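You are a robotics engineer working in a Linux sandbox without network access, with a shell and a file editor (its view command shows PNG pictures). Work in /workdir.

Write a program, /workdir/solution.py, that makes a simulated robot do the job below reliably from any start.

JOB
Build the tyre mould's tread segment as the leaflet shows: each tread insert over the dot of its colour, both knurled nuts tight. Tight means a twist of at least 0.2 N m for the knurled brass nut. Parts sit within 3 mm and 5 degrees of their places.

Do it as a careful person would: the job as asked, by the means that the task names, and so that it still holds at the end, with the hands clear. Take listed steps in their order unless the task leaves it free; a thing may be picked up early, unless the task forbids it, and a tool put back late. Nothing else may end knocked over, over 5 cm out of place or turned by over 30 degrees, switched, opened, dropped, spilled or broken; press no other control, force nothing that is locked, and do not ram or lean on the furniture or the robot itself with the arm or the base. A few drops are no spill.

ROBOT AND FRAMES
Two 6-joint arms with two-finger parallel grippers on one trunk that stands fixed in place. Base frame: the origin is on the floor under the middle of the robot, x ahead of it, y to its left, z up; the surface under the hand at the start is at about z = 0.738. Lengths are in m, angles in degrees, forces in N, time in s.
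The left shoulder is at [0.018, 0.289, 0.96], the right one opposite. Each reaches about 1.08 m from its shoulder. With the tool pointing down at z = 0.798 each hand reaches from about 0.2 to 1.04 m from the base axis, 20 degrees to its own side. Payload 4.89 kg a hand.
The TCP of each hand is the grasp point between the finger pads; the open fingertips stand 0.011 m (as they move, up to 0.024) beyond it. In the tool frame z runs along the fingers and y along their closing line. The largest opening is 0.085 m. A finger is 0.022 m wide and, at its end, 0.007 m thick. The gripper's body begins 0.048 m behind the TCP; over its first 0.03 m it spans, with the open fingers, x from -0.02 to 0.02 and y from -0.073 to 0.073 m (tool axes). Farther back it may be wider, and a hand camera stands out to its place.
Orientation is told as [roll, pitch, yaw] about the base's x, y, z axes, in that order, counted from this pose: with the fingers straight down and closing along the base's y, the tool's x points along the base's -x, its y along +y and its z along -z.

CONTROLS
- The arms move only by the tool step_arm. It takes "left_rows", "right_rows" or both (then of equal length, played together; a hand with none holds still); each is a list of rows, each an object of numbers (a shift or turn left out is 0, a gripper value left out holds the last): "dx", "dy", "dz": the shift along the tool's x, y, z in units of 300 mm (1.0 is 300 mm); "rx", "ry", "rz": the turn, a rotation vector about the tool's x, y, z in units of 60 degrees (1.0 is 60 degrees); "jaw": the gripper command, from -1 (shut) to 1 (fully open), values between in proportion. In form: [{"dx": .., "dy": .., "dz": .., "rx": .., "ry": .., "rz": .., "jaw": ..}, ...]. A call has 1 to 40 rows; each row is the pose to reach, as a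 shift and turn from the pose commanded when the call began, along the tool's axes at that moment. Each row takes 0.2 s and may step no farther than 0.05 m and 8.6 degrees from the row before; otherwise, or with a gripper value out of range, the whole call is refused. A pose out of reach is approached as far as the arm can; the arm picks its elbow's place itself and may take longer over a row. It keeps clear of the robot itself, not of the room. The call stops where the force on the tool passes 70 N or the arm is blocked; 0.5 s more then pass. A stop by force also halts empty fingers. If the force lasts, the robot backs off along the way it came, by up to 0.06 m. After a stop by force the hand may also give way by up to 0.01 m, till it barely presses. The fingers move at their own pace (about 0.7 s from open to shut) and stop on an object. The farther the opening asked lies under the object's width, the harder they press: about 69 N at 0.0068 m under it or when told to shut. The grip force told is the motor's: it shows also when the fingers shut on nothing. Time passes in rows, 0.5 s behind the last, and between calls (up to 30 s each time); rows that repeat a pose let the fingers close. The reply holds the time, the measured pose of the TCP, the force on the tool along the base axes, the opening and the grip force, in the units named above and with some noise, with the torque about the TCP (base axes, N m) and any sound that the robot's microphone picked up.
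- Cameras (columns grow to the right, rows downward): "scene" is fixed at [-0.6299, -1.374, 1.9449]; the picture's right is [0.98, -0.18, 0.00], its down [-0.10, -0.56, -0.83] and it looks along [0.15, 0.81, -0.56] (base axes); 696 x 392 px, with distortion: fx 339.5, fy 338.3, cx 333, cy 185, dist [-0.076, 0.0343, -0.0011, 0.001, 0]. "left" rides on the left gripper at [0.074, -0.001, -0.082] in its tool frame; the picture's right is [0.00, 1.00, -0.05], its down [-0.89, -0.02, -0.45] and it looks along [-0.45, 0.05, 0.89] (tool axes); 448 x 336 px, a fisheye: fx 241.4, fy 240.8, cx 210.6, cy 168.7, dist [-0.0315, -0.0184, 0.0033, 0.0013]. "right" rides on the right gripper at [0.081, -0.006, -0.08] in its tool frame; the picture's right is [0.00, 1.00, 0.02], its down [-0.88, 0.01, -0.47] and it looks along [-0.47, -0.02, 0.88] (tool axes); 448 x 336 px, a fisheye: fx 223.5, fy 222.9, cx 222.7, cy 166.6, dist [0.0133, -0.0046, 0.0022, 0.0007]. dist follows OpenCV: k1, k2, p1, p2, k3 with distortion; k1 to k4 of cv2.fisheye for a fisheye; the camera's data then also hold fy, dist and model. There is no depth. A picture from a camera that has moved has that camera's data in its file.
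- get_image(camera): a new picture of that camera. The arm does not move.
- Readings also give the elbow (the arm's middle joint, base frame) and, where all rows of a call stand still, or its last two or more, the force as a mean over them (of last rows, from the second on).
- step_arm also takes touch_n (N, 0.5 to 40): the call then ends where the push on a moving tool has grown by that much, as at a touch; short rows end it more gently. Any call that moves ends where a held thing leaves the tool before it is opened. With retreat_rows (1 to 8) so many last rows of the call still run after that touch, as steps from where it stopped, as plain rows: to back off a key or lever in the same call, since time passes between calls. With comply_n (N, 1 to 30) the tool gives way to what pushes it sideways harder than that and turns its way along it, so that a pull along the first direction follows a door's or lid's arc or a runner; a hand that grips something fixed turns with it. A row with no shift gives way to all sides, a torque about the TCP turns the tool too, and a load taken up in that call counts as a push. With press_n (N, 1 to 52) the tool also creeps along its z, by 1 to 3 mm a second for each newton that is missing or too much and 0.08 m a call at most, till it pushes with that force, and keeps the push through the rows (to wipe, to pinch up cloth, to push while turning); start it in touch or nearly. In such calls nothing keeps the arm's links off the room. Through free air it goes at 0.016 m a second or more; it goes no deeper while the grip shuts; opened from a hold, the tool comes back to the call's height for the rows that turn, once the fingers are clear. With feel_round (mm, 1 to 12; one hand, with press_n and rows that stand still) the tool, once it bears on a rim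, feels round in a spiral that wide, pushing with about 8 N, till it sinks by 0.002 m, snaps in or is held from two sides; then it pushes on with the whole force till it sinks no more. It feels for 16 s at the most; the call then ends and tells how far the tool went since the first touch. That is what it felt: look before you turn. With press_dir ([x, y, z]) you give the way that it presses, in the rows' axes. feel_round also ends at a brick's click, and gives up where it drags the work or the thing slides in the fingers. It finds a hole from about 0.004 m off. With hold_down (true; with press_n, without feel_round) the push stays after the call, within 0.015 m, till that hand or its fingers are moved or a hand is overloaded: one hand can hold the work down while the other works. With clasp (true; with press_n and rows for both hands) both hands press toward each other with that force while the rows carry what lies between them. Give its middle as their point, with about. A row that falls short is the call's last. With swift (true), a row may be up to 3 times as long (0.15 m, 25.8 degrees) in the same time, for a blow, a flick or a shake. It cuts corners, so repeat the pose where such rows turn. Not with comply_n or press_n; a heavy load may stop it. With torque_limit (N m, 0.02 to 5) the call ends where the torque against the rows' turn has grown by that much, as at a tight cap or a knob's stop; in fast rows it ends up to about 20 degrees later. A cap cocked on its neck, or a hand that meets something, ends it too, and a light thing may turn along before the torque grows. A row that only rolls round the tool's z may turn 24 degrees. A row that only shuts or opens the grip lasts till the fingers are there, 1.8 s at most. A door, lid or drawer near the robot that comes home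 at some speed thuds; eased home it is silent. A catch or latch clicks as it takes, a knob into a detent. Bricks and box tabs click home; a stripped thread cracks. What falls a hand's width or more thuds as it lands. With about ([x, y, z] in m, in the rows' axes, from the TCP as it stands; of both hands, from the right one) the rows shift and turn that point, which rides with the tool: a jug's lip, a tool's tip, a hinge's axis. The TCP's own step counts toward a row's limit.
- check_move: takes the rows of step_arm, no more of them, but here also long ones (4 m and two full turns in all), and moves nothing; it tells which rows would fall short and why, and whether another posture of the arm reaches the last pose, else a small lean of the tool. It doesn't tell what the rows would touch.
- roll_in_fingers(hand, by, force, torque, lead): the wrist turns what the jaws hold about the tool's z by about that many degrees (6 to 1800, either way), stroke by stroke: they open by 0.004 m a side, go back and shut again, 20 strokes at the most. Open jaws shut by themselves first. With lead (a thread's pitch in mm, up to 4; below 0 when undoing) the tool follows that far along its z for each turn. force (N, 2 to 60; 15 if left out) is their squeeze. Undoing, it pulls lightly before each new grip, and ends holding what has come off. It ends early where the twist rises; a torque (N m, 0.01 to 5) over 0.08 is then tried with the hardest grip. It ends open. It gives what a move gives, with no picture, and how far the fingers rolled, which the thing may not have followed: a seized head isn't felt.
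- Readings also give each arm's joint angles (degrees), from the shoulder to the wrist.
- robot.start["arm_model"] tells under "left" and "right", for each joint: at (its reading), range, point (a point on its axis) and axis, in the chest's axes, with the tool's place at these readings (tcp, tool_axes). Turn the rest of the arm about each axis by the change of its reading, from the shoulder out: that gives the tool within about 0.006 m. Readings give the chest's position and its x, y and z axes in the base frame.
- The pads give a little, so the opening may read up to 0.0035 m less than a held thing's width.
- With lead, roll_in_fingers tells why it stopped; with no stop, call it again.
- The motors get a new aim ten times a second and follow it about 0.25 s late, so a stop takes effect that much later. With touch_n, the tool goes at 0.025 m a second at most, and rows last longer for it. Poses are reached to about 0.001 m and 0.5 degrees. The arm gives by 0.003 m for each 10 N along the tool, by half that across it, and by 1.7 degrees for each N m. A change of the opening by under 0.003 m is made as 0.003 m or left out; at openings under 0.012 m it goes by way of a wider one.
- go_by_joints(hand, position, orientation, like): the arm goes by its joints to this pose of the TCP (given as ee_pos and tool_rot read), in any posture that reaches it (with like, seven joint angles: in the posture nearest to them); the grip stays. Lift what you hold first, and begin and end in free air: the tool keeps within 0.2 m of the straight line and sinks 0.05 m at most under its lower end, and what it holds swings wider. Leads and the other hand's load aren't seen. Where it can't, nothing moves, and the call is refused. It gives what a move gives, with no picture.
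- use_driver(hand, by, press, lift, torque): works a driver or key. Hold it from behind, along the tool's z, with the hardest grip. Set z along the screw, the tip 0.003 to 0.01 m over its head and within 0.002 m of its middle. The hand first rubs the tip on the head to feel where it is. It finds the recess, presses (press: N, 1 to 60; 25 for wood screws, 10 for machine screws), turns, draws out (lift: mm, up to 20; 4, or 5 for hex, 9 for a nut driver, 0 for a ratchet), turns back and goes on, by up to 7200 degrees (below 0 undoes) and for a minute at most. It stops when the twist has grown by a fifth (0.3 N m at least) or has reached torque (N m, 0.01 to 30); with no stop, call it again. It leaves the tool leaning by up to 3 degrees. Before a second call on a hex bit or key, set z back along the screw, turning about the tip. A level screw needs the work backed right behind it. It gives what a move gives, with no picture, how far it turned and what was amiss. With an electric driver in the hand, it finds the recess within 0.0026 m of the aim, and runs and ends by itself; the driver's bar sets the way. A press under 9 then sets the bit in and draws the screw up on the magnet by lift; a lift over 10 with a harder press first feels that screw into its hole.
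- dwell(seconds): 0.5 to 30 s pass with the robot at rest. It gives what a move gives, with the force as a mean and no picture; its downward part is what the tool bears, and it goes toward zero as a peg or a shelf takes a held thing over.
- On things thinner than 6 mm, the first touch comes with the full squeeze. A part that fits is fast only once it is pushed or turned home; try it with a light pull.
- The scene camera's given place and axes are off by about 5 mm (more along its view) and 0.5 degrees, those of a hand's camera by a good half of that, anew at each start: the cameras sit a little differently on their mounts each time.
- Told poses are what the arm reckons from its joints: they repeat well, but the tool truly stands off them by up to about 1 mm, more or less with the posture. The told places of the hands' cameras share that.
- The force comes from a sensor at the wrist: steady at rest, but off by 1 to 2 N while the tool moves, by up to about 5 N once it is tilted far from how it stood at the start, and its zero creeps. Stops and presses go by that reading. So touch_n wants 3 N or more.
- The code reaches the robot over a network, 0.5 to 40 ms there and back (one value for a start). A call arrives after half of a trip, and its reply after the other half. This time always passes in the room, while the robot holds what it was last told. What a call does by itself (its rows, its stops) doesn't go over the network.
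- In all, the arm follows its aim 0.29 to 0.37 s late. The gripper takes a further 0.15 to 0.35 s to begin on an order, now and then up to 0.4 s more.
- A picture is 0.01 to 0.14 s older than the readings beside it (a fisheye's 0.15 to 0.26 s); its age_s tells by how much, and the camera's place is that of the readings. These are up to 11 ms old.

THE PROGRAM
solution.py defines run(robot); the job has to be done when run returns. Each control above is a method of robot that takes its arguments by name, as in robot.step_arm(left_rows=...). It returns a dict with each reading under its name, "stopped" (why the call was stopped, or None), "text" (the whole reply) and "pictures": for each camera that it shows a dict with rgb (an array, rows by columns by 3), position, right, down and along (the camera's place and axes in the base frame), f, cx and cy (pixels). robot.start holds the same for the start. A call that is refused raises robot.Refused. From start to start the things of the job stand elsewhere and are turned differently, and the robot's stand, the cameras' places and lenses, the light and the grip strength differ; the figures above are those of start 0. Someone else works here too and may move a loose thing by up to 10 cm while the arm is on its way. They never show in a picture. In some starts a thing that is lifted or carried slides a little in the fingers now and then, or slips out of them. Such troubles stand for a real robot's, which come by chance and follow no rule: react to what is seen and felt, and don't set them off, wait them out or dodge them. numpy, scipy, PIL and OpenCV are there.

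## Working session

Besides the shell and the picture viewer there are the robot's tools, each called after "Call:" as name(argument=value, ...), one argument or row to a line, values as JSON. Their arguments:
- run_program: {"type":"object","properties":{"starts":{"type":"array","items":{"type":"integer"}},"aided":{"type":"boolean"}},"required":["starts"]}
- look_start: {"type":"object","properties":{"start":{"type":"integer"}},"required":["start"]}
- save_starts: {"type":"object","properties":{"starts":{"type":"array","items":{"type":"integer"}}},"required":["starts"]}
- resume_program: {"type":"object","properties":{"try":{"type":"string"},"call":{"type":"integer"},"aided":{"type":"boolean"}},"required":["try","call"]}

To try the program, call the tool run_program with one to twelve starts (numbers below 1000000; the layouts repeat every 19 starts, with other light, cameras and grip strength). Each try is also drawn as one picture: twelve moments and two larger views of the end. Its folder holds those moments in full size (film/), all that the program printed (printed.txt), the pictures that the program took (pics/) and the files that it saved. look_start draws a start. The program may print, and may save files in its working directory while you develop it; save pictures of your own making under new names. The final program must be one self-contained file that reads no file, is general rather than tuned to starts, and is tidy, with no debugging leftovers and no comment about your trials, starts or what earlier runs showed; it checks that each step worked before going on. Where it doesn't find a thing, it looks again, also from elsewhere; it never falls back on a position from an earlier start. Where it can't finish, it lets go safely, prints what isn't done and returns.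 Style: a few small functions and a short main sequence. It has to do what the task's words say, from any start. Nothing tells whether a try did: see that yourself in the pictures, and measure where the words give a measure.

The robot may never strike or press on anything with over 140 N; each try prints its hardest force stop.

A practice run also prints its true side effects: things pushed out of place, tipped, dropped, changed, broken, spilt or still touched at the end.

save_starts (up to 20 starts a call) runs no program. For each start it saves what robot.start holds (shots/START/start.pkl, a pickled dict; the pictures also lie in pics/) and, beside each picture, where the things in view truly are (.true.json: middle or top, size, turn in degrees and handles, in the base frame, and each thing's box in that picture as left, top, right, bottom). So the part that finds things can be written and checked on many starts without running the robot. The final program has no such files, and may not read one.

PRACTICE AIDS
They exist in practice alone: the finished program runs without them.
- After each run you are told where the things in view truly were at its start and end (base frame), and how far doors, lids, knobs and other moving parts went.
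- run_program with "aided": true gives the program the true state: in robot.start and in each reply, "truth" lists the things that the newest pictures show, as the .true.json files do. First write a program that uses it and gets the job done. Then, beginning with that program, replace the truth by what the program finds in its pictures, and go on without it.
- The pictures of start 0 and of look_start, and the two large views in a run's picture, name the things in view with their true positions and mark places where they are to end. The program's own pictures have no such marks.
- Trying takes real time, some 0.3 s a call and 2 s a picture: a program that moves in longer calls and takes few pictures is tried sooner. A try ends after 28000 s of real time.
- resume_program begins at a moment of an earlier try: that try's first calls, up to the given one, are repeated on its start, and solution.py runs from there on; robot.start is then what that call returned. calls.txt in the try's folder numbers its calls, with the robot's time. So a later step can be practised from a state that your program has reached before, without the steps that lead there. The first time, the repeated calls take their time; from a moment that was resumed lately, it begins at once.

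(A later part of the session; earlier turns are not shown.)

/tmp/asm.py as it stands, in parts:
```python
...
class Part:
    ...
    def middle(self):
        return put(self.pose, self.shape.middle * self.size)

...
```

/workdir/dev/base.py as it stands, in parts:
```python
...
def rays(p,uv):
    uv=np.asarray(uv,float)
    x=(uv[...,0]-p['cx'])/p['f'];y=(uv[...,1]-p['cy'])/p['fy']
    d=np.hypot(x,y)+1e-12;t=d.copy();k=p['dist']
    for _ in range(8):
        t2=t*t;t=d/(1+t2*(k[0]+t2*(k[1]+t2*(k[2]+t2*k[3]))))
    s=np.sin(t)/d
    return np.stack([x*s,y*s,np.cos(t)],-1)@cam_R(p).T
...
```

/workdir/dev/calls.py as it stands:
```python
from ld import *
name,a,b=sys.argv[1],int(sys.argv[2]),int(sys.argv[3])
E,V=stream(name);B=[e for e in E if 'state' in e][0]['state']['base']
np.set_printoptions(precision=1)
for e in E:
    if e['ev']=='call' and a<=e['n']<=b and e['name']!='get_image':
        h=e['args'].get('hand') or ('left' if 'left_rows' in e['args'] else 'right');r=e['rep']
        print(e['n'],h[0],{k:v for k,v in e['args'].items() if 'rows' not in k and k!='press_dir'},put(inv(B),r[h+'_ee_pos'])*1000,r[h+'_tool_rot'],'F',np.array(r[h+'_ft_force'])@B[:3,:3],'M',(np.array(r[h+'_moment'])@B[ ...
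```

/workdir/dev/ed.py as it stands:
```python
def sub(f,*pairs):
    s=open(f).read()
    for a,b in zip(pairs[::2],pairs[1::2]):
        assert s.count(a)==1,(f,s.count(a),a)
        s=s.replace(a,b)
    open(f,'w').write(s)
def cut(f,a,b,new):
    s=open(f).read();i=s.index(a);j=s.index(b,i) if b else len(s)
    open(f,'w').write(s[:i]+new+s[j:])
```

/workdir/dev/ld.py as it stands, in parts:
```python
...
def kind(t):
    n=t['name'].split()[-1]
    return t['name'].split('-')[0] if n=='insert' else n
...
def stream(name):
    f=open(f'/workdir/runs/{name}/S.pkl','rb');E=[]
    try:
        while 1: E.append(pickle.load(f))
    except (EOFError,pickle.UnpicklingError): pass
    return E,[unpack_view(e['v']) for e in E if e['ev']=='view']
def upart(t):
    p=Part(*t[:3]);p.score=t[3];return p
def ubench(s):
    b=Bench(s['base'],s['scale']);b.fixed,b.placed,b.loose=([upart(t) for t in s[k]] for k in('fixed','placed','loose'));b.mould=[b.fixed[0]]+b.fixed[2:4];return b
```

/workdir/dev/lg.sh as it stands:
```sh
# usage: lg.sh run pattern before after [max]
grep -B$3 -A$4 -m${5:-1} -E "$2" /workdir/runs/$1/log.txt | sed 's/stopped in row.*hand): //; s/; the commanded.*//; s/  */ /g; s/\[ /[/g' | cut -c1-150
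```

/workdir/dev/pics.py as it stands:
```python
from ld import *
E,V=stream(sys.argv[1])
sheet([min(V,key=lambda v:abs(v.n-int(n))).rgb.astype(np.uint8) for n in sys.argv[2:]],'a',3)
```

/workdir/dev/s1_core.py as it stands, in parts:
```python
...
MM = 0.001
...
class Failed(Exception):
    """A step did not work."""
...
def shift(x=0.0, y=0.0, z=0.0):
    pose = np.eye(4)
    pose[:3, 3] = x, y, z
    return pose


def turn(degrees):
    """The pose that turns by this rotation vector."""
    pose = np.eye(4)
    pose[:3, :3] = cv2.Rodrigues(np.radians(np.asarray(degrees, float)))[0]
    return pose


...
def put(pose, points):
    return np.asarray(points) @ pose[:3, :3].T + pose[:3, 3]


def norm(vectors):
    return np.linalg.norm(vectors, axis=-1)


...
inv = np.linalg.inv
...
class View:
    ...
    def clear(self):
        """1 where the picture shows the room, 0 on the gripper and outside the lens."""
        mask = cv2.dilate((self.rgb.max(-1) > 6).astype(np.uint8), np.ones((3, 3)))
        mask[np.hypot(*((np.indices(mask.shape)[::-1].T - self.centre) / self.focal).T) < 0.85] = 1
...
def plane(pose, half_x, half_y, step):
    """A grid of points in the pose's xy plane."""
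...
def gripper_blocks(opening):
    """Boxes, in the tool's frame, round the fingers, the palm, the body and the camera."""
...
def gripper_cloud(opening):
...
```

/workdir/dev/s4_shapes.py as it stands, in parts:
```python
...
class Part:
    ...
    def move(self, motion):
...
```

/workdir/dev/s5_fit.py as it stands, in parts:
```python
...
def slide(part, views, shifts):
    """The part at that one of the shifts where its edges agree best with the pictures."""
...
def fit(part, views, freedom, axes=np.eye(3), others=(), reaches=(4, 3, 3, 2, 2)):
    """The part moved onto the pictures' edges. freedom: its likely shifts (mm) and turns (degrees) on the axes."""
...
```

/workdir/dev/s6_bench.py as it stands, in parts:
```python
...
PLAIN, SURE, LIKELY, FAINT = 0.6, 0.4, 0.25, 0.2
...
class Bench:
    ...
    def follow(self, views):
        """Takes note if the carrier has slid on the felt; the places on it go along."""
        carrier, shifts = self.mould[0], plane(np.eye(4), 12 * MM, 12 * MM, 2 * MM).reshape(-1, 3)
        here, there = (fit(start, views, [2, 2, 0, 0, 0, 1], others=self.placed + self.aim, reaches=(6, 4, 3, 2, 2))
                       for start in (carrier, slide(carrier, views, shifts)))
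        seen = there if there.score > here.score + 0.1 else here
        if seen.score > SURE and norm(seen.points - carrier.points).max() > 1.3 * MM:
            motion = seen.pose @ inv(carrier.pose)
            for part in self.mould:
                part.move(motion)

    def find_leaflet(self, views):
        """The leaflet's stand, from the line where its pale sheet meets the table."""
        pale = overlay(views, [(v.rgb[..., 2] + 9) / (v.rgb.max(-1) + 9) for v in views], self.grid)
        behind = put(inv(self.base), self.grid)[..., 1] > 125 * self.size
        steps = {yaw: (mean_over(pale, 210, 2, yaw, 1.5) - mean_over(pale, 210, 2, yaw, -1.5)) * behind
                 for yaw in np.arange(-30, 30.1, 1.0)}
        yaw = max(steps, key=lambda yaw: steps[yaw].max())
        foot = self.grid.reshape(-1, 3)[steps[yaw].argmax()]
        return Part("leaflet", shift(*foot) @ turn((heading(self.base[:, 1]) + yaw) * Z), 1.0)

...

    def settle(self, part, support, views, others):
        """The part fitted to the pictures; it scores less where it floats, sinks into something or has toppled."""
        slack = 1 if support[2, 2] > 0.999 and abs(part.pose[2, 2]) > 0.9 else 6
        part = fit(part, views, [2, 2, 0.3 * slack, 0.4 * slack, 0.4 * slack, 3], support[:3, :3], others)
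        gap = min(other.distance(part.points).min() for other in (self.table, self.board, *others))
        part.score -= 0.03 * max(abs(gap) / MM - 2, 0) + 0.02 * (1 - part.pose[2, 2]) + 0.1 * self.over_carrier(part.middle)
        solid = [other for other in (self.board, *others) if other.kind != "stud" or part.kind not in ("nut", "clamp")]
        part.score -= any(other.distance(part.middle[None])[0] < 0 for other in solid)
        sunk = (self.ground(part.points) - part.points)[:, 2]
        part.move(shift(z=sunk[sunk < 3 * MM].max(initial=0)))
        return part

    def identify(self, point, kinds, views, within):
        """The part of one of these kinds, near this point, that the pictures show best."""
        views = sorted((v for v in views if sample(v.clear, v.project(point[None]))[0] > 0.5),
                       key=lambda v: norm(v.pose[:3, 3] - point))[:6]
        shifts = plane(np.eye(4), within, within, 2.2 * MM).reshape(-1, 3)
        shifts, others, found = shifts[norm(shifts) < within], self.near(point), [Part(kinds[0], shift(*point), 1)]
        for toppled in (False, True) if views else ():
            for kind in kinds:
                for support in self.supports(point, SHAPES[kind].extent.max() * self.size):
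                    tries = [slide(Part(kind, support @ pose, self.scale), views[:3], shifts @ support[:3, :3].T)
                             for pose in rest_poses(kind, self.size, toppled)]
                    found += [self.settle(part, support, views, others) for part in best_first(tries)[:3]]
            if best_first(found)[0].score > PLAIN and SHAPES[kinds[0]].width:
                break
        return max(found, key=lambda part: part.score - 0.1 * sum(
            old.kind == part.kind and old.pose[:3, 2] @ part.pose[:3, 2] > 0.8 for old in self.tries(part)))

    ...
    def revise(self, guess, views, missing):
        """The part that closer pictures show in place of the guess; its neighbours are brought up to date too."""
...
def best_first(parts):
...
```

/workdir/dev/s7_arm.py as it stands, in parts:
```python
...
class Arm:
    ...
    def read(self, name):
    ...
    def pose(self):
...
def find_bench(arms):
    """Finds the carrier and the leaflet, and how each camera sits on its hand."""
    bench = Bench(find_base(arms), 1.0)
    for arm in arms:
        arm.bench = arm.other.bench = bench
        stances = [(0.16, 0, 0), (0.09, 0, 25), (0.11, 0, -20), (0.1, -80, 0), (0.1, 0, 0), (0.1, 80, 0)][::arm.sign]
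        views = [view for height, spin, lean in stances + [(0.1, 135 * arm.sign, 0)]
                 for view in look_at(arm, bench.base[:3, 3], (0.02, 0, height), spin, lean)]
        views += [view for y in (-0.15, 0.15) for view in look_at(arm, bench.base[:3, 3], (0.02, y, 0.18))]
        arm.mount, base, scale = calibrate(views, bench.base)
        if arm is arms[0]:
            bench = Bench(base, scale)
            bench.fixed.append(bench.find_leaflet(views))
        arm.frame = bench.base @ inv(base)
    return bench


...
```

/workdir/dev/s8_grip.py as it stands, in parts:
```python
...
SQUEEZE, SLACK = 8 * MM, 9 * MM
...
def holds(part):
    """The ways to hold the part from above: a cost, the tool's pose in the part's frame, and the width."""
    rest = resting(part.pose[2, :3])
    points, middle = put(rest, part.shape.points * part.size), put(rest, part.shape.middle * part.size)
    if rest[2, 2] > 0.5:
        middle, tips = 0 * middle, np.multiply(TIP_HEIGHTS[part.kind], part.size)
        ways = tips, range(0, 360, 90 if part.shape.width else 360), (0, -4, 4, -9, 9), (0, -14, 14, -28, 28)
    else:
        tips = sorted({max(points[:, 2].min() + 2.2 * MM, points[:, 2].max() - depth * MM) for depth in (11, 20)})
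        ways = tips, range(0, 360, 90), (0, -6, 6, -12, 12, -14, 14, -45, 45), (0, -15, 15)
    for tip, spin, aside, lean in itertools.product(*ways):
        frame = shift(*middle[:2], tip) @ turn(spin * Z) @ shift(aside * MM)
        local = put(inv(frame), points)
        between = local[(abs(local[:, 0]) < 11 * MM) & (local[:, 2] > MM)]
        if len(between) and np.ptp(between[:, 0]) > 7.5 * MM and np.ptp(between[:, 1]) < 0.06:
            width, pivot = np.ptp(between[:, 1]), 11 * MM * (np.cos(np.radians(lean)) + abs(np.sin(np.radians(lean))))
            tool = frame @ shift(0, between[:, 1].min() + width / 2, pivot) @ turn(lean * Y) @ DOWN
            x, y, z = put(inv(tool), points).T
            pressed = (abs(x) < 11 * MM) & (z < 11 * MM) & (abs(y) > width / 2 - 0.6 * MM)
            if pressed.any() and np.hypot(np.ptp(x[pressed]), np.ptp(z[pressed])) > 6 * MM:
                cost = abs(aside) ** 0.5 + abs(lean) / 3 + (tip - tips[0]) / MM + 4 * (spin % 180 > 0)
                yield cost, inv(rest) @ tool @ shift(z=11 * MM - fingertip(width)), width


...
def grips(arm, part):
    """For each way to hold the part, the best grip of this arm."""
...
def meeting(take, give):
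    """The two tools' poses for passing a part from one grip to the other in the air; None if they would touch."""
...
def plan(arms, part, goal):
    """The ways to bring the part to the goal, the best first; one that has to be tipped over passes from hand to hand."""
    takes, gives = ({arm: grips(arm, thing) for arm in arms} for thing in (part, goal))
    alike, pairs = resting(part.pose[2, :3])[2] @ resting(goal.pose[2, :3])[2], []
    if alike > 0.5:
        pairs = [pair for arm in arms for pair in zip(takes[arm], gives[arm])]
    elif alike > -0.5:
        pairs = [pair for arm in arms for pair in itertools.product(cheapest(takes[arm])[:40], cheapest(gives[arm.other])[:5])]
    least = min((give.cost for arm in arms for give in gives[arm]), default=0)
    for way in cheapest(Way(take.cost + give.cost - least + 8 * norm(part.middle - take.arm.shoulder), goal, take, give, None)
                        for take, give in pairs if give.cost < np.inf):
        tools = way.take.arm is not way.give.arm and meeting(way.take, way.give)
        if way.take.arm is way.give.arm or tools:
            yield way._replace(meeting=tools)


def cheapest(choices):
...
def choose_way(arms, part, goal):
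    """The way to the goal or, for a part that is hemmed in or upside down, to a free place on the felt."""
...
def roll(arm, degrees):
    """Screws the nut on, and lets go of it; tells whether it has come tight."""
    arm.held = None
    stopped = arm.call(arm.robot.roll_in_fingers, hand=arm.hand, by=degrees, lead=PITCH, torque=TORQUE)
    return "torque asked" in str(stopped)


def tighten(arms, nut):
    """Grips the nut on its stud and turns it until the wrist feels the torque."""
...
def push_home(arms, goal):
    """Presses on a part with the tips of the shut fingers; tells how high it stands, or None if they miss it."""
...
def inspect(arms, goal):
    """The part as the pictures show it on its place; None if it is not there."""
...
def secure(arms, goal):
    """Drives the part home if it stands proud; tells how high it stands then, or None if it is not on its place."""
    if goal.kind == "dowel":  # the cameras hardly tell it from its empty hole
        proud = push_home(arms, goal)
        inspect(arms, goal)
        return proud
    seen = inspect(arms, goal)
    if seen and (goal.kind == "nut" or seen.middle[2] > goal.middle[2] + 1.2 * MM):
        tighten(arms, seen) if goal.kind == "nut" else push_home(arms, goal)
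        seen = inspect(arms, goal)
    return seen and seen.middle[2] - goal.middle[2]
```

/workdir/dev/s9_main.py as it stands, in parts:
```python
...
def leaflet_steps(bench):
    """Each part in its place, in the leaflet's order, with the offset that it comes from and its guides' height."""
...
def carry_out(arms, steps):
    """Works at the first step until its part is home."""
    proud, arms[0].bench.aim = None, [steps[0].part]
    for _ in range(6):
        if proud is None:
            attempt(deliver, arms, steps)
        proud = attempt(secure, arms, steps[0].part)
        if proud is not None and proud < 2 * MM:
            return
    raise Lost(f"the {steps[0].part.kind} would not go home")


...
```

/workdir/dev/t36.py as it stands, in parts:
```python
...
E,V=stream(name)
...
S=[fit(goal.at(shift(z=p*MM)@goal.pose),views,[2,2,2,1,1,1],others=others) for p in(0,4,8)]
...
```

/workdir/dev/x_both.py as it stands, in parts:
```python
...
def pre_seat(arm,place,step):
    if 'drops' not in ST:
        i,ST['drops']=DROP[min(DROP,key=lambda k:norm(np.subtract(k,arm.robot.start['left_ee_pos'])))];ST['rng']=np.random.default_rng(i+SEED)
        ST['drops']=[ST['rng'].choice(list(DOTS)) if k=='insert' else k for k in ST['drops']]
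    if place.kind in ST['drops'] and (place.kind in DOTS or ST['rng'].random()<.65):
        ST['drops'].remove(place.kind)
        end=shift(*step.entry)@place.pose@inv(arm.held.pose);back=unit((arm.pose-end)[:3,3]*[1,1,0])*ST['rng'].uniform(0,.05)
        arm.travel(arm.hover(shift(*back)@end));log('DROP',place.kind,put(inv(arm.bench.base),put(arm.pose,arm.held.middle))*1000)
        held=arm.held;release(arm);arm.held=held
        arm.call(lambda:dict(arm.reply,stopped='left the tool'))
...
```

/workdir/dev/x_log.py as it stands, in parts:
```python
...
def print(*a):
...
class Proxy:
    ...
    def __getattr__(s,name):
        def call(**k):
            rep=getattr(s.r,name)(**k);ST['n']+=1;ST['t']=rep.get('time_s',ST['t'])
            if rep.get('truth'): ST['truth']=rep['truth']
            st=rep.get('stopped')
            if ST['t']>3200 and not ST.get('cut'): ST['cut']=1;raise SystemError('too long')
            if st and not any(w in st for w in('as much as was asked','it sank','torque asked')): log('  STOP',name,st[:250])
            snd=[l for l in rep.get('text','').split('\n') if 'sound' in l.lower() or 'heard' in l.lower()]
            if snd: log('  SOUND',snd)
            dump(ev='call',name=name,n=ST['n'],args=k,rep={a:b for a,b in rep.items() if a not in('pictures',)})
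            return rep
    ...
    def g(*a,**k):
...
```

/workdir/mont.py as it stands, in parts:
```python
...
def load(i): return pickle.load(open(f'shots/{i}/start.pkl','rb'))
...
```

```bash
cd /workdir/dev; python calls.py 016_start110 628 642; python trk.py 016_start110 carrier 600 800; cat > t51.py <<'E'
from ld import *
np.set_printoptions(precision=1)
for d in sorted(glob.glob(f'/workdir/runs/{sys.argv[1]}_*/S.pkl')):
    f=open(d,'rb');prev=None;out=[]
    try:
        while 1:
            e=pickle.load(f)
            if e['ev']!='call': continue
            r=e['rep']
            if e['name']=='roll_in_fingers':
                h=e['args']['hand'];dd=(np.subtract(r[h+'_ee_pos'],prev[h+'_ee_pos']))*1000
                out.append(f"{h[0]}{e['args']['by']}:{norm(dd[:2]):.1f}/{dd[2]:.1f}{'T' if 'torque asked' in str(r['stopped']) else ''}")
                if 'torque asked' in str(r['stopped']): txt=r['stopped'],[l for l in r['text'].split('\n') if 'roll' in l]
            if 'left_ee_pos' in r: prev=r
    except (EOFError,pickle.UnpicklingError): pass
    print(d[18:26],*out)
print(txt)
E
python t51.py 016; grep -c FOLLOW ../runs/016_*/log.txt | tr '\n' ' '; for d in ../runs/016_*; do grep FOLLOW $d/log.txt | tail -1; done
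```

```text
628 r {'press_n': 12} [-113.7    0.5   76.7] [-0.1, -0.1, 11.7] F [-1.3 -1.  12.6] M [-16. -24.  -2.] 0.0275 56.1 
629 r {'hand': 'right', 'by': 600, 'lead': 1.25, 'torque': 0.4} [-113.6    0.2   75.6] [0.1, 0.6, -48.5] F [0.2 0.6 0.2] M [-9.  3.  0.] 0.0411 0.1 
630 r {} [-27.3  50.1 113. ] [0.4, 0.2, -3.1] F [-0.8  0.2  0.3] M [ -3. -11.   0.] 0.0847 0.1 
632 r {} [-113.   -23.6  112.4] [-0.1, -0.3, -2.6] F [-0.   0.9 -0.1] M [-12.  -1.   0.] 0.0847 0.0 
634 r {} [-197.3   50.8  112.7] [-0.1, 0.2, -3.1] F [0.3 0.5 0.7] M [-8.  4.  0.] 0.0847 0.0 
636 r {} [627.4 -91.8 218.9] [0.1, -0.3, 0.0] F [-0.9  0.6 -0.5] M [-10. -14.  -1.] 0.0847 0.1 
637 l {} [-113.9    0.4  133.2] [0.1, 0.0, -18.2] F [ 0.1 -0.6 -0.7] M [ 8.  3. -5.] 0.0363 0.0 
638 l {'touch_n': 5} [-114.5    0.6   74.1] [0.1, 0.0, -18.2] F [ 0.9 -0.5 -0.3] M [10. 14. -4.] 0.0363 0.2 
639 l {} [-114.     0.2   74.2] [-0.1, 0.0, -18.2] F [ 3.8 -1.1 -0.6] M [11.  3. -2.] 0.0268 45.1 
640 l {'hand': 'left', 'by': 1800, 'lead': 1.25, 'torque': 0.4} [-114.2    0.8   70.5] [0.1, -0.1, -168.7] F [ 0.5 -0.6 -0.5] M [14.  8. -5.] 0.04 0.0 
641 l {'hand': 'left', 'by': 1800, 'lead': 1.25, 'torque': 0.4} [-114.     0.8   70. ] [-0.1, 0.3, 6.0] F [ 0.2 -0.3 -0.7] M [ 9.  3. -6.] 0.0392 0.2 t the wrist rose to the torque asked for
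642 l {} [-28.3  51.6 113.6] [-0.1, -0.1, -2.7] F [-0.2 -0.7 -0.8] M [12. -1. -5.] 0.0851 0.0 
642 [ 8.  4. 14. -1.  0.]; 
start100 l600:0.2/-0.8 l1800:0.2/-3.0 l1800:0.6/-0.3T r600:0.5/-1.7 l1800:0.1/-3.7 l1800:0.7/-0.7T
start101 r600:0.4/-2.1 l1800:0.0/-1.9 l1800:0.6/-0.9T r600:0.8/-2.2 r1800:0.3/-2.9 r1800:0.1/-1.1T
start102 l600:0.4/-1.9 l1800:0.6/-2.9 l1800:0.4/-0.9T l600:1.0/-2.0 r1800:0.4/-2.3 r1800:0.3/-1.2T
start103 r600:0.2/-2.3 l1800:0.5/-2.9 l1800:0.6/-1.5T r600:0.4/-1.7 r1800:0.9/-1.6 r1800:0.7/-2.3T
start104 r600:0.2/-2.0 r1800:0.6/-2.3 r1800:0.5/-0.4T r600:0.4/-1.6 r1800:0.1/-2.0 r1800:0.3/-1.5T
start105 r600:0.7/-1.3 l1800:0.3/-2.0 l1800:0.4/-0.3T r600:1.6/-1.4 r1800:0.5/-2.6 r1800:0.5/0.1T
start106 r600:0.1/-2.1 l1800:0.2/-1.9 l1800:0.3/-1.0T r600:0.8/-1.7 l1800:0.3/-2.7 l1800:0.4/-1.1T
start107 r600:0.5/-2.2 l1800:0.8/-2.4 l1800:0.2/-0.1T l600:0.4/-1.4 r1800:0.7/-2.3 r1800:0.4/-0.4T
start108 r600:0.7/-1.7 l1800:0.2/-2.8 l1800:0.4/-0.9T r600:0.3/-2.3 l1800:0.1/-3.7 l1800:0.1/-0.4T
start109 r600:0.6/-1.3 l1800:0.7/-1.6 l1800:0.6/-0.2T l600:0.1/-1.9 r1800:0.1/-3.1 r1800:0.2/-0.3T
start110 r600:0.3/-1.1 l1800:0.6/-3.7 l1800:0.2/-0.5T l1800:0.2/-0.2T l600:0.5/-1.5 r1800:0.2/-3.8 r1800:0.0/-1.4T
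start112 r600:0.4/-1.7 l1800:0.6/-2.0 l1800:0.6/0.1T r600:0.4/-1.6 r1800:0.8/-3.9 r1800:0.1/-0.3T
('the twist at the wrist rose to the torque asked for', ['fingers rolled: 129.0'])
../runs/016_start100/log.txt:2 ../runs/016_start101/log.txt:3 ../runs/016_start102/log.txt:2 ../runs/016_start103/log.txt:2 ../runs/016_start104/log.txt:2 ../runs/016_start105/log.txt:4 ../runs/016_start106/log.txt:2 ../runs/016_start107/log.txt:1 ../runs/016_start108/log.txt:1 ../runs/016_start109/log.txt:1 ../runs/016_start110/log.txt:4 ../runs/016_start112/log.txt:1 [895 1674s]   FOLLOW [-0.1  1.5  0.1]
[626 1301s]   FOLLOW [ 0.8  1.6 -0.1]
[683 1516s]   FOLLOW [ 0.7  1.4 -0.1]
[784 1368s]   FOLLOW [ 0.1  0.2 -0.3]
[618 1426s]   FOLLOW [0.2 2.  0.3]
[434 758s]   FOLLOW [-0.6  0.7  0.1]
[671 1178s]   FOLLOW [ 0.1  0.9 -0.3]
[460 808s]   FOLLOW [-0.4  1.   0.1]
[516 902s]   FOLLOW [-0.6  0.9  0.1]
[728 1585s]   FOLLOW [ 0.   1.2 -0.1]
[747 1549s]   FOLLOW [ 7.6  4.9 -1.5]
[666 1243s]   FOLLOW [-0.6  1.   0.1]
```

```bash
cd /workdir/dev; cat t36.py; python - <<'E'
from ed import *
s=open('s4_shapes.py').read().rstrip('\n')+'''


class Assembly(Part):
    """The carrier and the parts on it as one body, with the edges that each view shows of them."""

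    def __init__(self, carrier, edges, pose):
        super().__init__("carrier", pose, carrier.scale)
        self.carrier, self.edges, self.motion = carrier, edges, pose @ inv(carrier.pose)

    def at(self, pose):
        return Assembly(self.carrier, self.edges, pose)

    def outline(self, view, screens=()):
        points, tangents = map(np.vstack, zip(*self.edges[view]))
        return put(self.motion, points), tangents @ self.motion[:3, :3].T


'''
open('s4_shapes.py','w').write(s)
cut('s6_bench.py','''        carrier, shifts = self.mould[0], plane''','''    def find_leaflet''','''        carrier, parts = self.mould[0], self.mould[:1] + self.placed
        edges = {view: [part.outline(view, parts + self.aim) for part in parts] for view in views}
        whole, shifts = Assembly(carrier, edges, carrier.pose), plane(np.eye(4), 16 * MM, 16 * MM, 2 * MM).reshape(-1, 3)
        starts = [whole] + [slide(whole.at(whole.pose @ turn(yaw * Z)), views, shifts) for yaw in (-6, -3, 0, 3, 6)]
        here, *there = (fit(start, views, [2, 2, 0, 0, 0, 1], reaches=(6, 4, 3, 2, 2)) for start in starts)
        seen = max([here] + there, key=lambda seen: seen.score + 0.05 * (seen is here))
        if seen.score > LIKELY and norm(seen.points - carrier.points).max() > 1.3 * MM:
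            for part in self.mould:
                part.move(seen.motion)

''')
E
cat > t52.py <<'E'
from ld import *
import ld
name=sys.argv[1];E,V=stream(name);rng=np.random.default_rng(1);np.set_printoptions(precision=1)
f0=ld.fit;S=[]
def f(*a,**k): r=f0(*a,**k);S.append(r.score);return r
ld.fit=f
out=[];errs=[];t0=time.time();sc=[]
for e in [e for e in E if e['ev']=='confirm']:
    vs=V[e['first']:e['first']+3];T=[t for v in vs for t in v.truth if kind(t)=='carrier']
    if not T: continue
    for k in range(2):
        b=ubench(e['state']);g=upart(e['part']);b.aim=[g];b.mould+=b.placed+[g];c=b.mould[0]
        if k:
            M=c.pose@shift(*rng.uniform(-10,10,2)*MM)@turn(rng.uniform(-5,5)*Z)@inv(c.pose)
            for p in b.mould: p.move(M)
        S.clear();b.follow(vs)
        err=(T[-1]['centre']-c.middle)@c.pose[:3,:3]*1000;sc.append(max(S))
        if k: err2=norm(g.middle-g0)*1000
        else: g0=g.middle;errs.append(err[:2])
        if norm(err[:2])>1.8 or (k and err2>1.5): out.append(f"{e['n']}{g.kind[:3]}k{k}{err[:2]}s{max(S):.2f}")
print(name,f'{(time.time()-t0)/len(sc):.1f}s min score {min(sc):.2f}','mean',np.mean(errs,0),'sd',np.std(errs,0),*out)
E
export OMP_NUM_THREADS=1 OPENBLAS_NUM_THREADS=1; echo 016_start110 016_start105 016_start101 016_start104 016_start112 016_start107| timeout 570 xargs -P2 -n1 python t52.py
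```

```text
from ld import *
name,n=sys.argv[1],int(sys.argv[2])
E,V=stream(name)
e=[e for e in E if e['ev']=='confirm' and e['n']<=n][-1]
b=ubench(e['state']);goal=upart(e['part']);views=V[e['first']:e['first']+3];others=b.near(goal.middle)
S=[fit(goal.at(shift(z=p*MM)@goal.pose),views,[2,2,2,1,1,1],others=others) for p in(0,4,8)]
for s in S: m=inv(goal.pose)@s.pose;print(m[:3,3]*1000,turn_of(m),s.score)
for t in views[1].truth:
    c=put(inv(b.base),t['centre'])*1000
    if abs(c[0])<150 and abs(c[1])<60: print(kind(t),c,round(wrap(t.get('yaw',0)-heading(b.base[:,0])),1),t.get('tilt'),t.get('size'))
print(b.scale)
sheet([over(v,[best_first(S)[0]],float(sys.argv[3]),500,others=others) for v in views],'a',3)
016_start105 0.5s min score 0.58 mean [ 0.3 -0.2] sd [0.4 0. ]
016_start101 0.5s min score 0.51 mean [ 0.2 -0. ] sd [0.8 0.2]
016_start110 0.6s min score 0.58 mean [ 0.3 -0.4] sd [0.1 0.5]
016_start104 0.4s min score 0.52 mean [-0.1  0. ] sd [0. 0.]
016_start112 0.5s min score 0.56 mean [ 1.1 -0. ] sd [0.4 0.4]
016_start107 0.6s min score 0.56 mean [ 0.3 -0.3] sd [0.4 0.4]
```

```bash
cd /workdir/dev; sed -i "s/    if not T: continue/    T=T or [dict(centre=upart(e['state']['fixed'][0]).middle)]/; s/if norm(err\[:2\])>1.8 or/if norm(err[:2])>2.5 or/" t52.py; python - <<'E'
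from ed import *
sub('s6_bench.py','''        return max(found, key=lambda part: part.score - 0.1 * sum(
''','''        for _ in range(2 * bool(views)):  # it may lean more or less than its support suggests
            found.append(self.settle(best_first(found)[0], turn(5 * X), views, others))
        return max(found, key=lambda part: part.score - 0.1 * sum(
''')
cut('s8_grip.py','''    seen = inspect(arms, goal)
    if seen and (goal''','','''    before = seen = inspect(arms, goal)
    if seen and goal.kind == "nut":
        tighten(arms, seen)
        seen = inspect(arms, goal)
        if seen and norm((seen.middle - before.middle)[:2]) > 3 * MM:  # the torque counts only on the nut's axis
            raise Failed("the nut wandered off between the fingers")
    elif seen and seen.middle[2] > goal.middle[2] + 1.2 * MM:
        push_home(arms, goal)
        seen = inspect(arms, goal)
    return seen and seen.middle[2] - goal.middle[2]


''')
E
export OMP_NUM_THREADS=1 OPENBLAS_NUM_THREADS=1; python t47.py 0.4 016_start105:524;  echo 016_start110 016_start105 016_start101 016_start104 016_start112 016_start107| timeout 570 xargs -P2 -n1 python t52.py; grep -h "revise" ../runs/016_*/log.txt | grep -E " t(([4-9]|[1-7][0-9])/[0-9]+|[0-9]+/([4-9]|[1-7][0-9]))$" | sed 's/  */ /g' | cut -d' ' -f4- | cut -c1-110
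```

```text
016_start105 524 clamp 0.70 1s clamp [ 0.18 -0.37 -0.08] yaw 0 tilt 25 24
016_start105 0.4s min score 0.46 mean [-0. -0.] sd [0.3 0.2]
016_start110 0.4s min score 0.47 mean [ 0.1 -0.2] sd [0.2 0.4]
016_start101 0.4s min score 0.42 mean [ 0. -0.] sd [0.4 0.1]
016_start104 0.4s min score 0.42 mean [-0.1  0.1] sd [0.2 0.3]
016_start112 0.4s min score 0.47 mean [ 0.3 -0. ] sd [0.5 0.2]
016_start107 0.4s min score 0.43 mean [ 0.1 -0.1] sd [0.3 0.3]
green 0.49 -> green 0.51 3 at [-312.2 112.1 -13.8] T:[0.9 0.4 1.4] y1 t21/21
plate 0.78 -> plate 0.84 3 at [-112.5 -161.1 1. ] T:[-0.2 0. -0.5] y-180 t10/10
plate 0.80 -> plate 0.84 3 at [-102.1 -163.9 1.2] T:[ 0.5 0.8 -0.7] y-0 t9/9
nut 0.79 -> nut 0.84 3 at [ 112.3 -164.5 -22.3] T:[ 0.7 0. -1.1] y0 t24/25
green 0.50 -> green 0.56 3 at [-368. -83.5 -16.4] T:[0.1 0.4 3.1] y-0 t17/17
clamp 0.74 -> clamp 0.59 3 at [ 157.6 -179.8 -6.4] T:[ 1.1 1.3 -0.6] y0 t25/18
clamp 0.40 -> clamp 0.69 3 at [324.6 138.4 -5.9] T:[0.3 0.7 0.6] y-0 t14/13
red 0.49 -> red 0.57 3 at [-368.9 88.6 -9.3] T:[0.1 0.4 1. ] y-0 t13/13
nut 0.87 -> nut 0.82 3 at [ 19.9 -165.1 -22.4] T:[0.5 0.3 0.1] y0 t27/26
green 0.59 -> green 0.58 3 at [-373.7 3. -17. ] T:[0.9 0.8 2.7] y-0 t16/16
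plate 0.85 -> plate 0.88 3 at [ -78.1 -165.5 2. ] T:[ 0.7 -0.8 0.7] y-180 t7/7
green 0.52 -> green 0.59 3 at [-362.2 -135.9 -14.7] T:[0.4 1.3 1.8] y-0 t14/14
green 0.62 -> green 0.59 3 at [-362.1 -135.6 -14.7] T:[0.1 1.3 1.7] y-0 t14/14
plate 0.76 -> plate 0.86 3 at [-132.7 -159.3 3. ] T:[ 0.2 -0.1 -0.9] y-180 t7/7
nut 0.64 -> nut 0.70 3 at [305.5 116.8 -22.4] T:[ 1. 0.6 -0.5] y0 t25/23
green 0.55 -> green 0.55 3 at [-362.3 38.8 -16. ] T:[0.4 0.2 1.6] y0 t14/14
```

```bash
cd /workdir/dev; python - <<'E'
from ed import *
sub('s6_bench.py','''    def settle(self, part, support, views, others):''','''    def settle(self, part, views, others, leaning=False):''',
'''        slack = 1 if support[2, 2] > 0.999 and abs(part.pose[2, 2]) > 0.9 else 6
        part = fit(part, views, [2, 2, 0.3 * slack, 0.4 * slack, 0.4 * slack, 3], support[:3, :3], others)
''','''        slack = 6 if leaning or abs(part.pose[2, 2]) < 0.999 else 1
        part = fit(part, views, [2, 2, 0.3 * slack, 0.4 * slack, 0.4 * slack, 3], others=others)
''','self.settle(part, support, views, others) for','self.settle(part, views, others) for',
'''        for _ in range(2 * bool(views)):  # it may lean more or less than its support suggests
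            found.append(self.settle(best_first(found)[0], turn(5 * X), views, others))
        return max(found, key=lambda part: part.score - 0.1 * sum(
''','''        leaning = best_first(found)[0]
        for _ in range(2 * bool(views)):
            leaning = self.settle(leaning, views, others, leaning=True)
        return max(found + [leaning], key=lambda part: part.score - 0.05 * (part is leaning) - 0.1 * sum(
''')
E
export OMP_NUM_THREADS=1 OPENBLAS_NUM_THREADS=1; python t47.py 0.4 016_start105:524;  ls ../runs | grep 016_ | timeout 570 xargs -P2 -n1 python t48.py; bash lg.sh 016_start100 "did not find the plate" 12 3 2 | grep -v -E "hold|press|FOLLOW"
```

```text
016_start105 524 clamp 0.69 1s clamp [ 0.07 -0.51 -0.08] yaw 0 tilt 25 25
016_start101 | 20 | 19s
016_start100 | 25 | 28s
016_start102 | 24 | 21s
016_start103 | 26 | 34s
016_start104 | 20 | 23s | 589:nut79/nut d318 t0/0
016_start106 | 22 | 19s
016_start105 | 20 | 24s
016_start108 | 19 | 17s
016_start107 | 20 | 19s
016_start110 | 24 | 16s
016_start109 | 28 | 38s | 85:clamp15/red d13 t0/92 | 98:clamp75/clamp d300 t0/1
016_start112 | 25 | 22s
[558 1010s] survey 6s leaflet [5. 186. -31.9 0. 0. 78. ] plate86L plate78 clamp72 clamp65 nut73 nut80
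[565 1028s] revise plate 0.78 -> plate 0.84 3 at [-112.5 -161.1 1. ] T:[-0.2 0. -0.5] y-180 t10/10
[565 1028s] == way plate l0w16.9l10 l10w16.9l0 direct
[568 1037s] shut 0.0 -> 16.8 F35.5 [1.5 0.1 -0.3] [0.1 0.1 -0.1 0.1 0. 0. ]
[574 1048s] creep [0.3 0.5 -1.6 -0.2 -0. -0.1] [1. -0.6 -2.1]
[583 1062s] inspect plate [-0.3 0.3 0.1 0.2 0.1 0.1] 0.79 T:[-0.3 1. -0.8] y-0 t0/0
[589 1071s] revise plate 0.86 -> plate 0.89 3 at [77.7 -84.5 -11.1] T:[0.2 0.3 -1.4] y-0 t90/88
[589 1071s] == way plate l12w36.5l2 r10w16.9l0 direct
[593 1083s] shut 28.5 -> 38.1 F32.7 [2. -0.4 -0.7] [0. 0. -0.1 0. -0. -0. ]
[599 1101s] shut 0.0 -> 0.0 F28.4 [0.1 -1. 1.1] [0. -0. 0. 0. 0. 0.]
[600 1102s] PRINT Trying again: the fingers did not find the plate.
[602 1113s] STOP step_arm the held thing left the tool
[609 1124s] inspect plate ABSENT T:[-0.3 70.5 -0.8] y-0 t0/0
[650 1174s] survey 6s leaflet [5. 186. -31.9 0. 0. 78. ] plate87L clamp69 clamp66 nut83 nut71
[657 1192s] revise plate 0.87 -> plate 0.88 3 at [-185.2 -141.5 -11.7] T:[0.6 -0. -0.8] y0 t90/89
[657 1192s] == way plate l11w36.5l1 r10w16.9l0 direct
[661 1204s] shut 28.5 -> 37.4 F31.3 [-0.9 0.6 1.2] [0.1 -0.2 -0.1 -0. 0.1 -0.1]
[663 1209s] STOP step_arm the held thing left the tool
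[663 1209s] PRINT Trying again: the plate slipped out of the fingers.
[670 1221s] inspect plate ABSENT T:[-0.3 70.5 -0.8] y-0 t0/0
[711 1273s] survey 6s leaflet [5. 186. -31.9 0. 0. 78. ] plate84L clamp72 clamp68 nut80 nut73
[718 1292s] revise plate 0.84 -> plate 0.87 3 at [41.3 -123.1 -11.5] T:[-0.2 -0.6 -1. ] y180 t90/92
[718 1292s] == way plate l11w36.5l2 r10w16.9l0 direct
[721 1303s] shut 28.5 -> 37.4 F29.9 [0.1 0.3 -0.4] [0. 0. -0.1 -0. -0. 0.1]
[728 1323s] shut 0.0 -> 0.0 F28.3 [-0.3 -1.5 1.1] [0.1 0. 0. 0.1 -0.4 0.4]
[729 1325s] PRINT Trying again: the fingers did not find the plate.
[733 1338s] STOP step_arm the held thing left the tool
[741 1351s] inspect plate ABSENT T:[-0.3 70.5 -0.8] y-0 t0/0
[782 1403s] survey 6s leaflet [5. 186. -31.9 0. 0. 78. ] plate87L clamp72 clamp65 nut74 nut78
```

```bash
cd /workdir/dev; python trk.py 016_start100 plate 590 830; python calls.py 016_start100 593 599;  python pics.py 016_start100 599 728 800; bash lg.sh 016_start100 "^.78[0-9].*survey" 0 8; grep -h -A3 -E "way plate [lr][0-9]+w3" ../runs/01[2-5]_*/log.txt | sed 's/  */ /g' | cut -c1-70
```

```text
594 [  70.  -82.   26. -171.   90.]; 595 [ 174. -100.   73.  130.   44.]; 602 [-185. -141.  -12. -139.   90.]; 603 [-0. 36. 23. -0.  0.]; 662 [-185. -141.   47. -140.   90.]; 663 [  37. -109.    2. -162.   42.]; 664 [  42. -123.  -12. -162.   90.]; 665 [-0. 36. 23. -0.  0.]; 722 [  41. -123.   48. -162.   90.]; 723 [ 162. -167.   69. -152.   45.]; 732 [-235. -118.   23. -116.   94.]; 733 [-0. 36. 23. -0.  0.]; 733 [-231. -117.  -12. -114.   90.]; 793 [-230. -116.   49. -113.   90.]; 794 [ 136. -127.   99. -101.   44.]; 795 [-0. 36. 23. -0.  0.]; 802 [  1. -37.  87.  -0.   1.]; 804 [  1. -37.  43.  -0.   1.]; 807 [  1. -35.  25.  -0.   1.]; 808 [-0. 36. 23. -0.  0.]; 
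593 l {} [ 33.3 -94.    8.5] [2.7, 0.3, -74.8] F [ 0.8  1.9 -0.7] M [-21.   4.  -1.] 0.0381 32.7 
594 l {} [ 33.3 -93.9  68.3] [2.1, 0.4, -75.6] F [ 2.4 -1.9 -4.8] M [-22.  15. -29.] 0.0374 31.6 
595 l {} [125.2 -77.1 112.3] [45.1, 0.6, -179.4] F [-2.3 -0.3 -2.8] M [ 11. -12.  13.] 0.0374 31.0 
596 r {} [ 194.  -135.8  158.2] [45.2, -0.2, -0.1] F [ 1.8 -0.7  1.2] M [ 5.  2. -5.] 0.0255 0.0 
597 r {'touch_n': 5} [ 152.1 -126.7  117.5] [44.5, -0.6, 0.5] F [ 1.5 -0.5  1.1] M [ 3.  1. -2.] 0.0255 0.1 
598 r {} [ 151.6 -127.4  117.6] [44.5, -0.6, 0.5] F [ 1.1 -0.1  1.1] M [-1. -3. -1.] 0.0255 0.1 
599 r {} [ 151.6 -127.4  117.6] [44.5, -0.6, 0.5] F [ 1.  -0.1  1.1] M [-2. -5.  0.] 0.0 28.4 
[782 1403s] survey 6s leaflet [5. 186. -31.9 0. 0. 78. ] plate87L clamp72 clamp65 nut74 nut78
[789 1420s] revise plate 0.87 -> plate 0.86 3 at [-230.7 -117.8 -12. ] T:[0.4 -0.1 -0.5] y-0 t90/91
[789 1420s] == way plate l11w36.5l1 r10w16.9l0 direct
[792 1430s] shut 28.5 -> 37.4 F29.3 [-0.4 -0.1 -0.4] [0.1 -0. -0. 0. 0. -0. ]
[798 1445s] shut 0.0 -> 16.8 F35.6 [0.3 -2.4 0.8] [-0. -0.3 0. -0.4 -0.1 -0. ]
[803 1460s] hold w16.8 T:[0.4 -0.4 0.4] y-0 t1/0
[808 1469s] creep [0.3 0.2 -1.8 0.1 -0.2 -0.1] [-1.9 -2.6 6.2]
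[809 1471s] press 12 [0.3 0.2 -1.6 0.3 -0.3 -0.2] [-3.5 -4.9 12.6] 
[818 1485s] inspect plate [0.4 0.5 0.4 0.3 -0. 0.2] 0.77 T:[0.1 0.3 -0.8] y-0 t0/0
[1059 1940s] == way plate r12w37.6l1 l10w17.9l0 direct
[1062 1951s] shut 29.6 -> 39.0 F46.3 [ 0.5 0.1 -0.3] [ 0.1 -0. 0. -0.1
[1064 1955s] STOP step_arm stopped in row 8 (right hand): the held thi
[1064 1955s] PRINT Trying again: the plate slipped out of the fingers.
--
[1142 2076s] == way plate l12w37.6l2 r9w17.9l0 direct
[1146 2088s] shut 29.6 -> 39.0 F41.0 [ 1.3 -1. 0.2] [-0. 0.2 -0.2 0. 0
[1148 2092s] STOP step_arm stopped in row 12 (left hand): the held thi
[1148 2092s] PRINT Trying again: the plate slipped out of the fingers.
--
[744 1360s] == way plate l12w37.9l2 r10w17.6l0 direct
[747 1372s] shut 29.9 -> 38.7 F35.8 [ 0.6 -0.2 0.4] [ 0. 0. -0.1 -0. -
[751 1388s] creep [ -1.4 0.5 -16.2 -0. -0.1 0.1] [-2.2 0.8 0.8]
[751 1388s] PRINT Trying again: the fingers met something on their way
--
[770 1426s] == way plate l11w37.9l1 r10w17.6l0 direct
[773 1436s] shut 29.9 -> 38.7 F44.2 [ 0.8 0. -0.2] [ 0.1 -0.1 -0.1 0.1
[780 1458s] shut 0.0 -> 17.7 F44.5 [-2.7 0.7 1.9] [-0. -0. -0.3 -0.2 0
[787 1477s] hold w17.7 T:[0.3 0. 0.7] y-180 t1/0
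--
[496 850s] == way plate r11w37.2l2 l10w17.2l0 direct
[499 862s] shut 29.2 -> 38.4 F41.3 [-1.4 1. 0.6] [-0.2 -0.5 0. 0.3 0.2
[504 878s] shut 0.0 -> 0.0 F38.8 [0.3 1.3 1.2] [-0.1 0. 0. -0. 0. -0. 
[505 879s] PRINT Trying again: the fingers did not find the plate.
--
[542 964s] == way plate l11w37.2l1 r10w17.2l0 direct
[546 973s] shut 29.2 -> 38.1 F40.0 [-1. 0.3 0.7] [-0.1 0. 0. 0. 0.5 0.
[552 988s] shut 0.0 -> 17.1 F48.5 [-0.5 0.7 0.4] [-0.1 -0.4 0.1 0. 0.1
[558 1003s] hold w17.1 T:[-0.3 0.7 0.5] y180 t1/0
--
[679 1220s] == way plate r8w33.0l42 r8w33.0l0 RELOCATE
[682 1234s] shut 25.0 -> 34.3 F32.9 [ 1.5 2.3 -1.6] [-0.1 -0.1 -0.1 -0
[685 1243s] creep [ 0.1 -0.7 -3.6 0. 0.2 -0.1] [-0.4 0.6 -2.6]
[694 1260s] revise plate 0.40 -> plate 0.86 3 at [-251.8 -103.7 2.9] T
--
[721 1304s] == way plate l11w37.9l2 r10w17.5l0 direct
[724 1314s] shut 29.9 -> 38.9 F33.0 [-1. 1.2 1.9] [-0.1 0. -0.1 -0. -0
[728 1328s] creep [-0.3 -0.1 -8.2 -0. 0.1 -0.1] [ 0.7 -1.7 3.9]
[728 1328s] PRINT Trying again: the fingers met something on their way
--
[748 1370s] == way plate l11w37.9l1 r10w17.5l0 direct
[752 1380s] shut 29.9 -> 38.9 F32.8 [ 0.5 -0.3 0.7] [-0. 0.1 -0.1 0.1 
[757 1398s] creep [-0.2 -0.4 -8.1 0.3 -0.1 -0. ] [ 0.4 -2.6 4.6]
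[757 1398s] PRINT Trying again: the fingers met something on their way
--
[777 1441s] == way plate l11w37.9l1 r10w17.5l0 direct
[780 1450s] shut 29.9 -> 38.4 F39.2 [-0.8 0.6 1.2] [ 0. 0.1 -0.1 -0.1 
[786 1469s] shut 0.0 -> 17.5 F40.1 [ 0.8 -3.9 3.9] [-0.1 -0.4 -0.1 0.1
[793 1488s] hold w17.5 T:[ 0.8 0.1 -0. ] y-179 t1/0
```

```bash
cd /workdir/dev; python - <<'E'
from ed import *
sub('s8_grip.py','''    if rest[2, 2] > 0.5:
        middle''','''    shared = (-22, 22) * (part.kind == "plate")  # room for two hands, each still near the centre of mass
    if rest[2, 2] > 0.5:
        middle''','(0, -4, 4, -9, 9), (0, -14','(0, -4, 4, -9, 9, *shared), (0, -14','-14, 14, -45, 45)','-14, 14, *shared)',
'''        pairs = [pair for arm in arms for pair in itertools.product(cheapest(takes[arm])[:40], cheapest(gives[arm.other])[:5])]
''','''        for arm in arms:
            plumb = [give for give in gives[arm.other] if (give.part.pose @ give.hold)[2, 2] < -0.99]
            pairs += itertools.product(cheapest(takes[arm])[:40], cheapest(plumb)[:7])
''')
sub('s9_main.py','for _ in range(6):','for _ in range(8):')
E
cat t21.py | head -20; cat > t53.py <<'E'
from ld import *
class R:
    start={'chest position':[0,0,.96]}
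def desc(g):
    t=g.part.pose@g.hold
    return f'{g.arm.hand[0]}{g.cost:.0f}w{g.width*1000:.0f}l{np.degrees(np.arccos(-t[2,2]*.99999)):.0f}{(g.hold[:3,3]*1000).round()}'
for name,n in [a.split(':') for a in sys.argv[1:]]:
    E,V=stream(name)
    for e in E:
        if e['ev']=='revise' and e['n'] in map(int,n.split(',')):
            b=ubench(e['state']);p=b.revise(upart(e['guess']),[V[i] for i in e['views']],e['missing'])
            arms=l,r=Arm(R,'left'),Arm(R,'right');l.other,r.other=r,l;l.bench=r.bench=b
            st=leaflet_steps(b)[len(b.placed)];b.aim=[st.part];s='';t0=time.time()
            for _ in range(3):
                try: w=choose_way(arms,p,st.part)
                except Failed: s+=' NO';break
                s+=' '+desc(w.take)+'/'+desc(w.give)
                if w.goal is st.part: break
                b.loose.remove(p);p=w.give.part;b.loose.append(p);s+=' >'
            print(name,e['n'],p.kind,s,f'{time.time()-t0:.0f}s')
    del E,V
E
python t53.py 016_start100:589,657,718,789 015_start12:792 015_start1:1387 015_start17:637 015_start11:869
```

```text
from ld import *
cv2.setNumThreads(1)
class Rb:
    def __init__(s,i): s.start=pickle.load(open(f'../shots/{i}/start.pkl','rb'))
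def setup(i):
    D=data(i);b=Bench(D['B'],D['k']);F,lf=pickle.load(open(f'data/fit{i}.pkl','rb'))
    b.loose=[Part(kd,T if kd!='dowel' or T[2,2]>-.5 else T@shift(z=28*D['k']*MM)@DOWN,D['k']) for kd,T,_,_ in F];b.fixed.append(Part('leaflet',lf,1))
    r=Rb(i);arms=L,R=Arm(r,'left'),Arm(r,'right');L.other,R.other=R,L;L.bench=R.bench=b
    return D,b,arms
if __name__=='__main__':
  for i in map(int,sys.argv[1:]):
    D,b,arms=setup(i);out=[];t0=time.time()
    lf=b.find_leaflet([v for v in D['V'] if v.tag=='cal' and v.hand=='left']);e=inv(b.fixed[-1].pose)@lf.pose
    if norm(e[:3,3])>.012 or norm(turn_of(e))>2: out.append(f'leaf {(e[:2,3]*1000).round()} {turn_of(e)[2]:.0f}')
    for st in leaflet_steps(b):
        P=[p for p in b.loose if p.kind==st.part.kind]
        if P:
            p=P[0]
            try:
                take,give,tools=plan(arms,p,st.part);lean=np.degrees(np.arccos(-give.hold[2,2]*.99999))
016_start100 589 plate  l4w31l2[-0. 21. 16.]/l4w31l0[-0. 21. 16.] > l4w31l0[-0. 21. 16.]/l4w31l0[-0. 21. 16.] > l4w31l0[-0. 21. 16.]/l4w31l0[-0. 21. 16.] > 6s
016_start100 657 plate  l4w31l1[-0. 21. 16.]/l4w31l0[-0. 21. 16.] > l4w31l0[-0. 21. 16.]/l4w31l0[-0. 21. 16.] > l4w31l0[-0. 21. 16.]/l4w31l0[-0. 21. 16.] > 6s
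016_start100 718 plate  l4w31l2[-0. 21. 16.]/l4w31l0[-0. 21. 16.] > l4w31l0[-0. 21. 16.]/l4w31l0[-0. 21. 16.] > l4w31l0[-0. 21. 16.]/l4w31l0[-0. 21. 16.] > 6s
016_start100 789 plate  l4w31l1[ -0. -21.  16.]/l4w31l0[ -0. -21.  16.] > l4w31l0[ -0. -21.  16.]/l4w31l0[ -0. -21.  16.] > l4w31l0[ -0. -21.  16.]/l4w31l0[ -0. -21.  16.] > 5s
015_start12 792 clamp  l4w50l0[-16.   0.  -1.]/r1w50l0[20.  0. 21.] > l5w50l0[20.  0.  7.]/r0w50l0[-0. -0. 42.] 3s
015_start1 1387 clamp  l0w52l0[-4. -0. -1.]/r4w52l0[20.  0. 34.] > l4w52l0[20.  0.  8.]/r0w52l0[-0. -0. 42.] 3s
015_start17 637 plate  NO 2s
015_start11 869 clamp  l4w40l1[-1. 28. 22.]/r0w51l0[-0.  0. 42.] 1s
```

```bash
cd /workdir/dev; cat > t54.py <<'E'
exec(open('t53.py').read().split('for name')[0])
E,V=stream('016_start100')
e=[e for e in E if e['ev']=='revise' and e['n']==718][0]
b=ubench(e['state']);p=b.revise(upart(e['guess']),[V[i] for i in e['views']],e['missing'])
arms=l,r=Arm(R,'left'),Arm(R,'right');l.other,r.other=r,l;l.bench=r.bench=b
st=leaflet_steps(b)[len(b.placed)];b.aim=[st.part]
T=cheapest(grips(l,p));G=[g for g in cheapest(grips(r,st.part)) if g.hold[2,2]<-.99]
print([desc(g) for g in G]);print([desc(g) for g in T[:24]])
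for take in T[:24]:
  for give in G[-2:]:
    points = put(inv(give.hold) @ take.hold, gripper_cloud(round(take.width + SLACK, 3)))[:, None]
    blocks = gripper_blocks(give.width + SLACK)
    apart = norm(np.maximum(abs(points - blocks.mean(1)) - np.ptp(blocks, axis=1) / 2, 0)).min()
    if apart>0.001: print(desc(take),desc(give),round(apart*1000,1),meeting(take,give) is not None)
E
python t54.py
```

```text
['r10w17l0[-0. -0. 46.]', 'r10w17l0[-0.  0. 46.]', 'r12w17l0[-4.  0. 46.]', 'r12w17l0[ 4.  0. 46.]', 'r12w17l0[ 4.  0. 46.]', 'r12w17l0[-4.  0. 46.]', 'r24w17l0[-9.  0. 46.]', 'r24w17l0[ 9.  0. 46.]', 'r24w17l0[ 9.  0. 46.]', 'r24w17l0[-9.  0. 46.]', 'r43w17l0[-22.   0.  46.]', 'r43w17l0[22.  0. 46.]', 'r44w17l0[22.  0. 46.]', 'r44w17l0[-22.   0.  46.]']
['l4w31l2[-0. 21. 16.]', 'l5w31l2[-0. 21. 16.]', 'l6w32l2[ 6. 21. 16.]', 'l6w32l2[-6. 21. 16.]', 'l7w32l2[12. 21. 16.]', 'l7w32l2[-12.  21.  16.]', 'l8w32l2[14. 21. 16.]', 'l8w32l2[-14.  21.  16.]', 'l8w32l2[-6. 21. 16.]', 'l8w32l2[ 6. 21. 16.]', 'l9w33l2[22. 21. 16.]', 'l9w33l2[-22.  21.  16.]', 'l9w32l2[-12.  21.  16.]', 'l9w32l2[12. 21. 16.]', 'l9w31l15[ 3. 23. 16.]', 'l9w31l15[-3. 23. 16.]', 'l9w32l2[-14.  21.  16.]', 'l9w32l2[14. 21. 16.]', 'l10w31l2[-0. 17. 16.]', 'l10w33l2[-22.  21.  16.]', 'l10w33l2[22. 21. 16.]', 'l10w31l15[-3. 23. 16.]', 'l10w31l15[ 3. 23. 16.]', 'l11w31l2[-0. 17. 16.]']
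l9w33l2[22. 21. 16.] r44w17l0[-22.   0.  46.] 5.0 True
l9w33l2[-22.  21.  16.] r44w17l0[22.  0. 46.] 5.0 True
l10w33l2[-22.  21.  16.] r44w17l0[22.  0. 46.] 5.0 False
l10w33l2[22. 21. 16.] r44w17l0[-22.   0.  46.] 5.0 True
```

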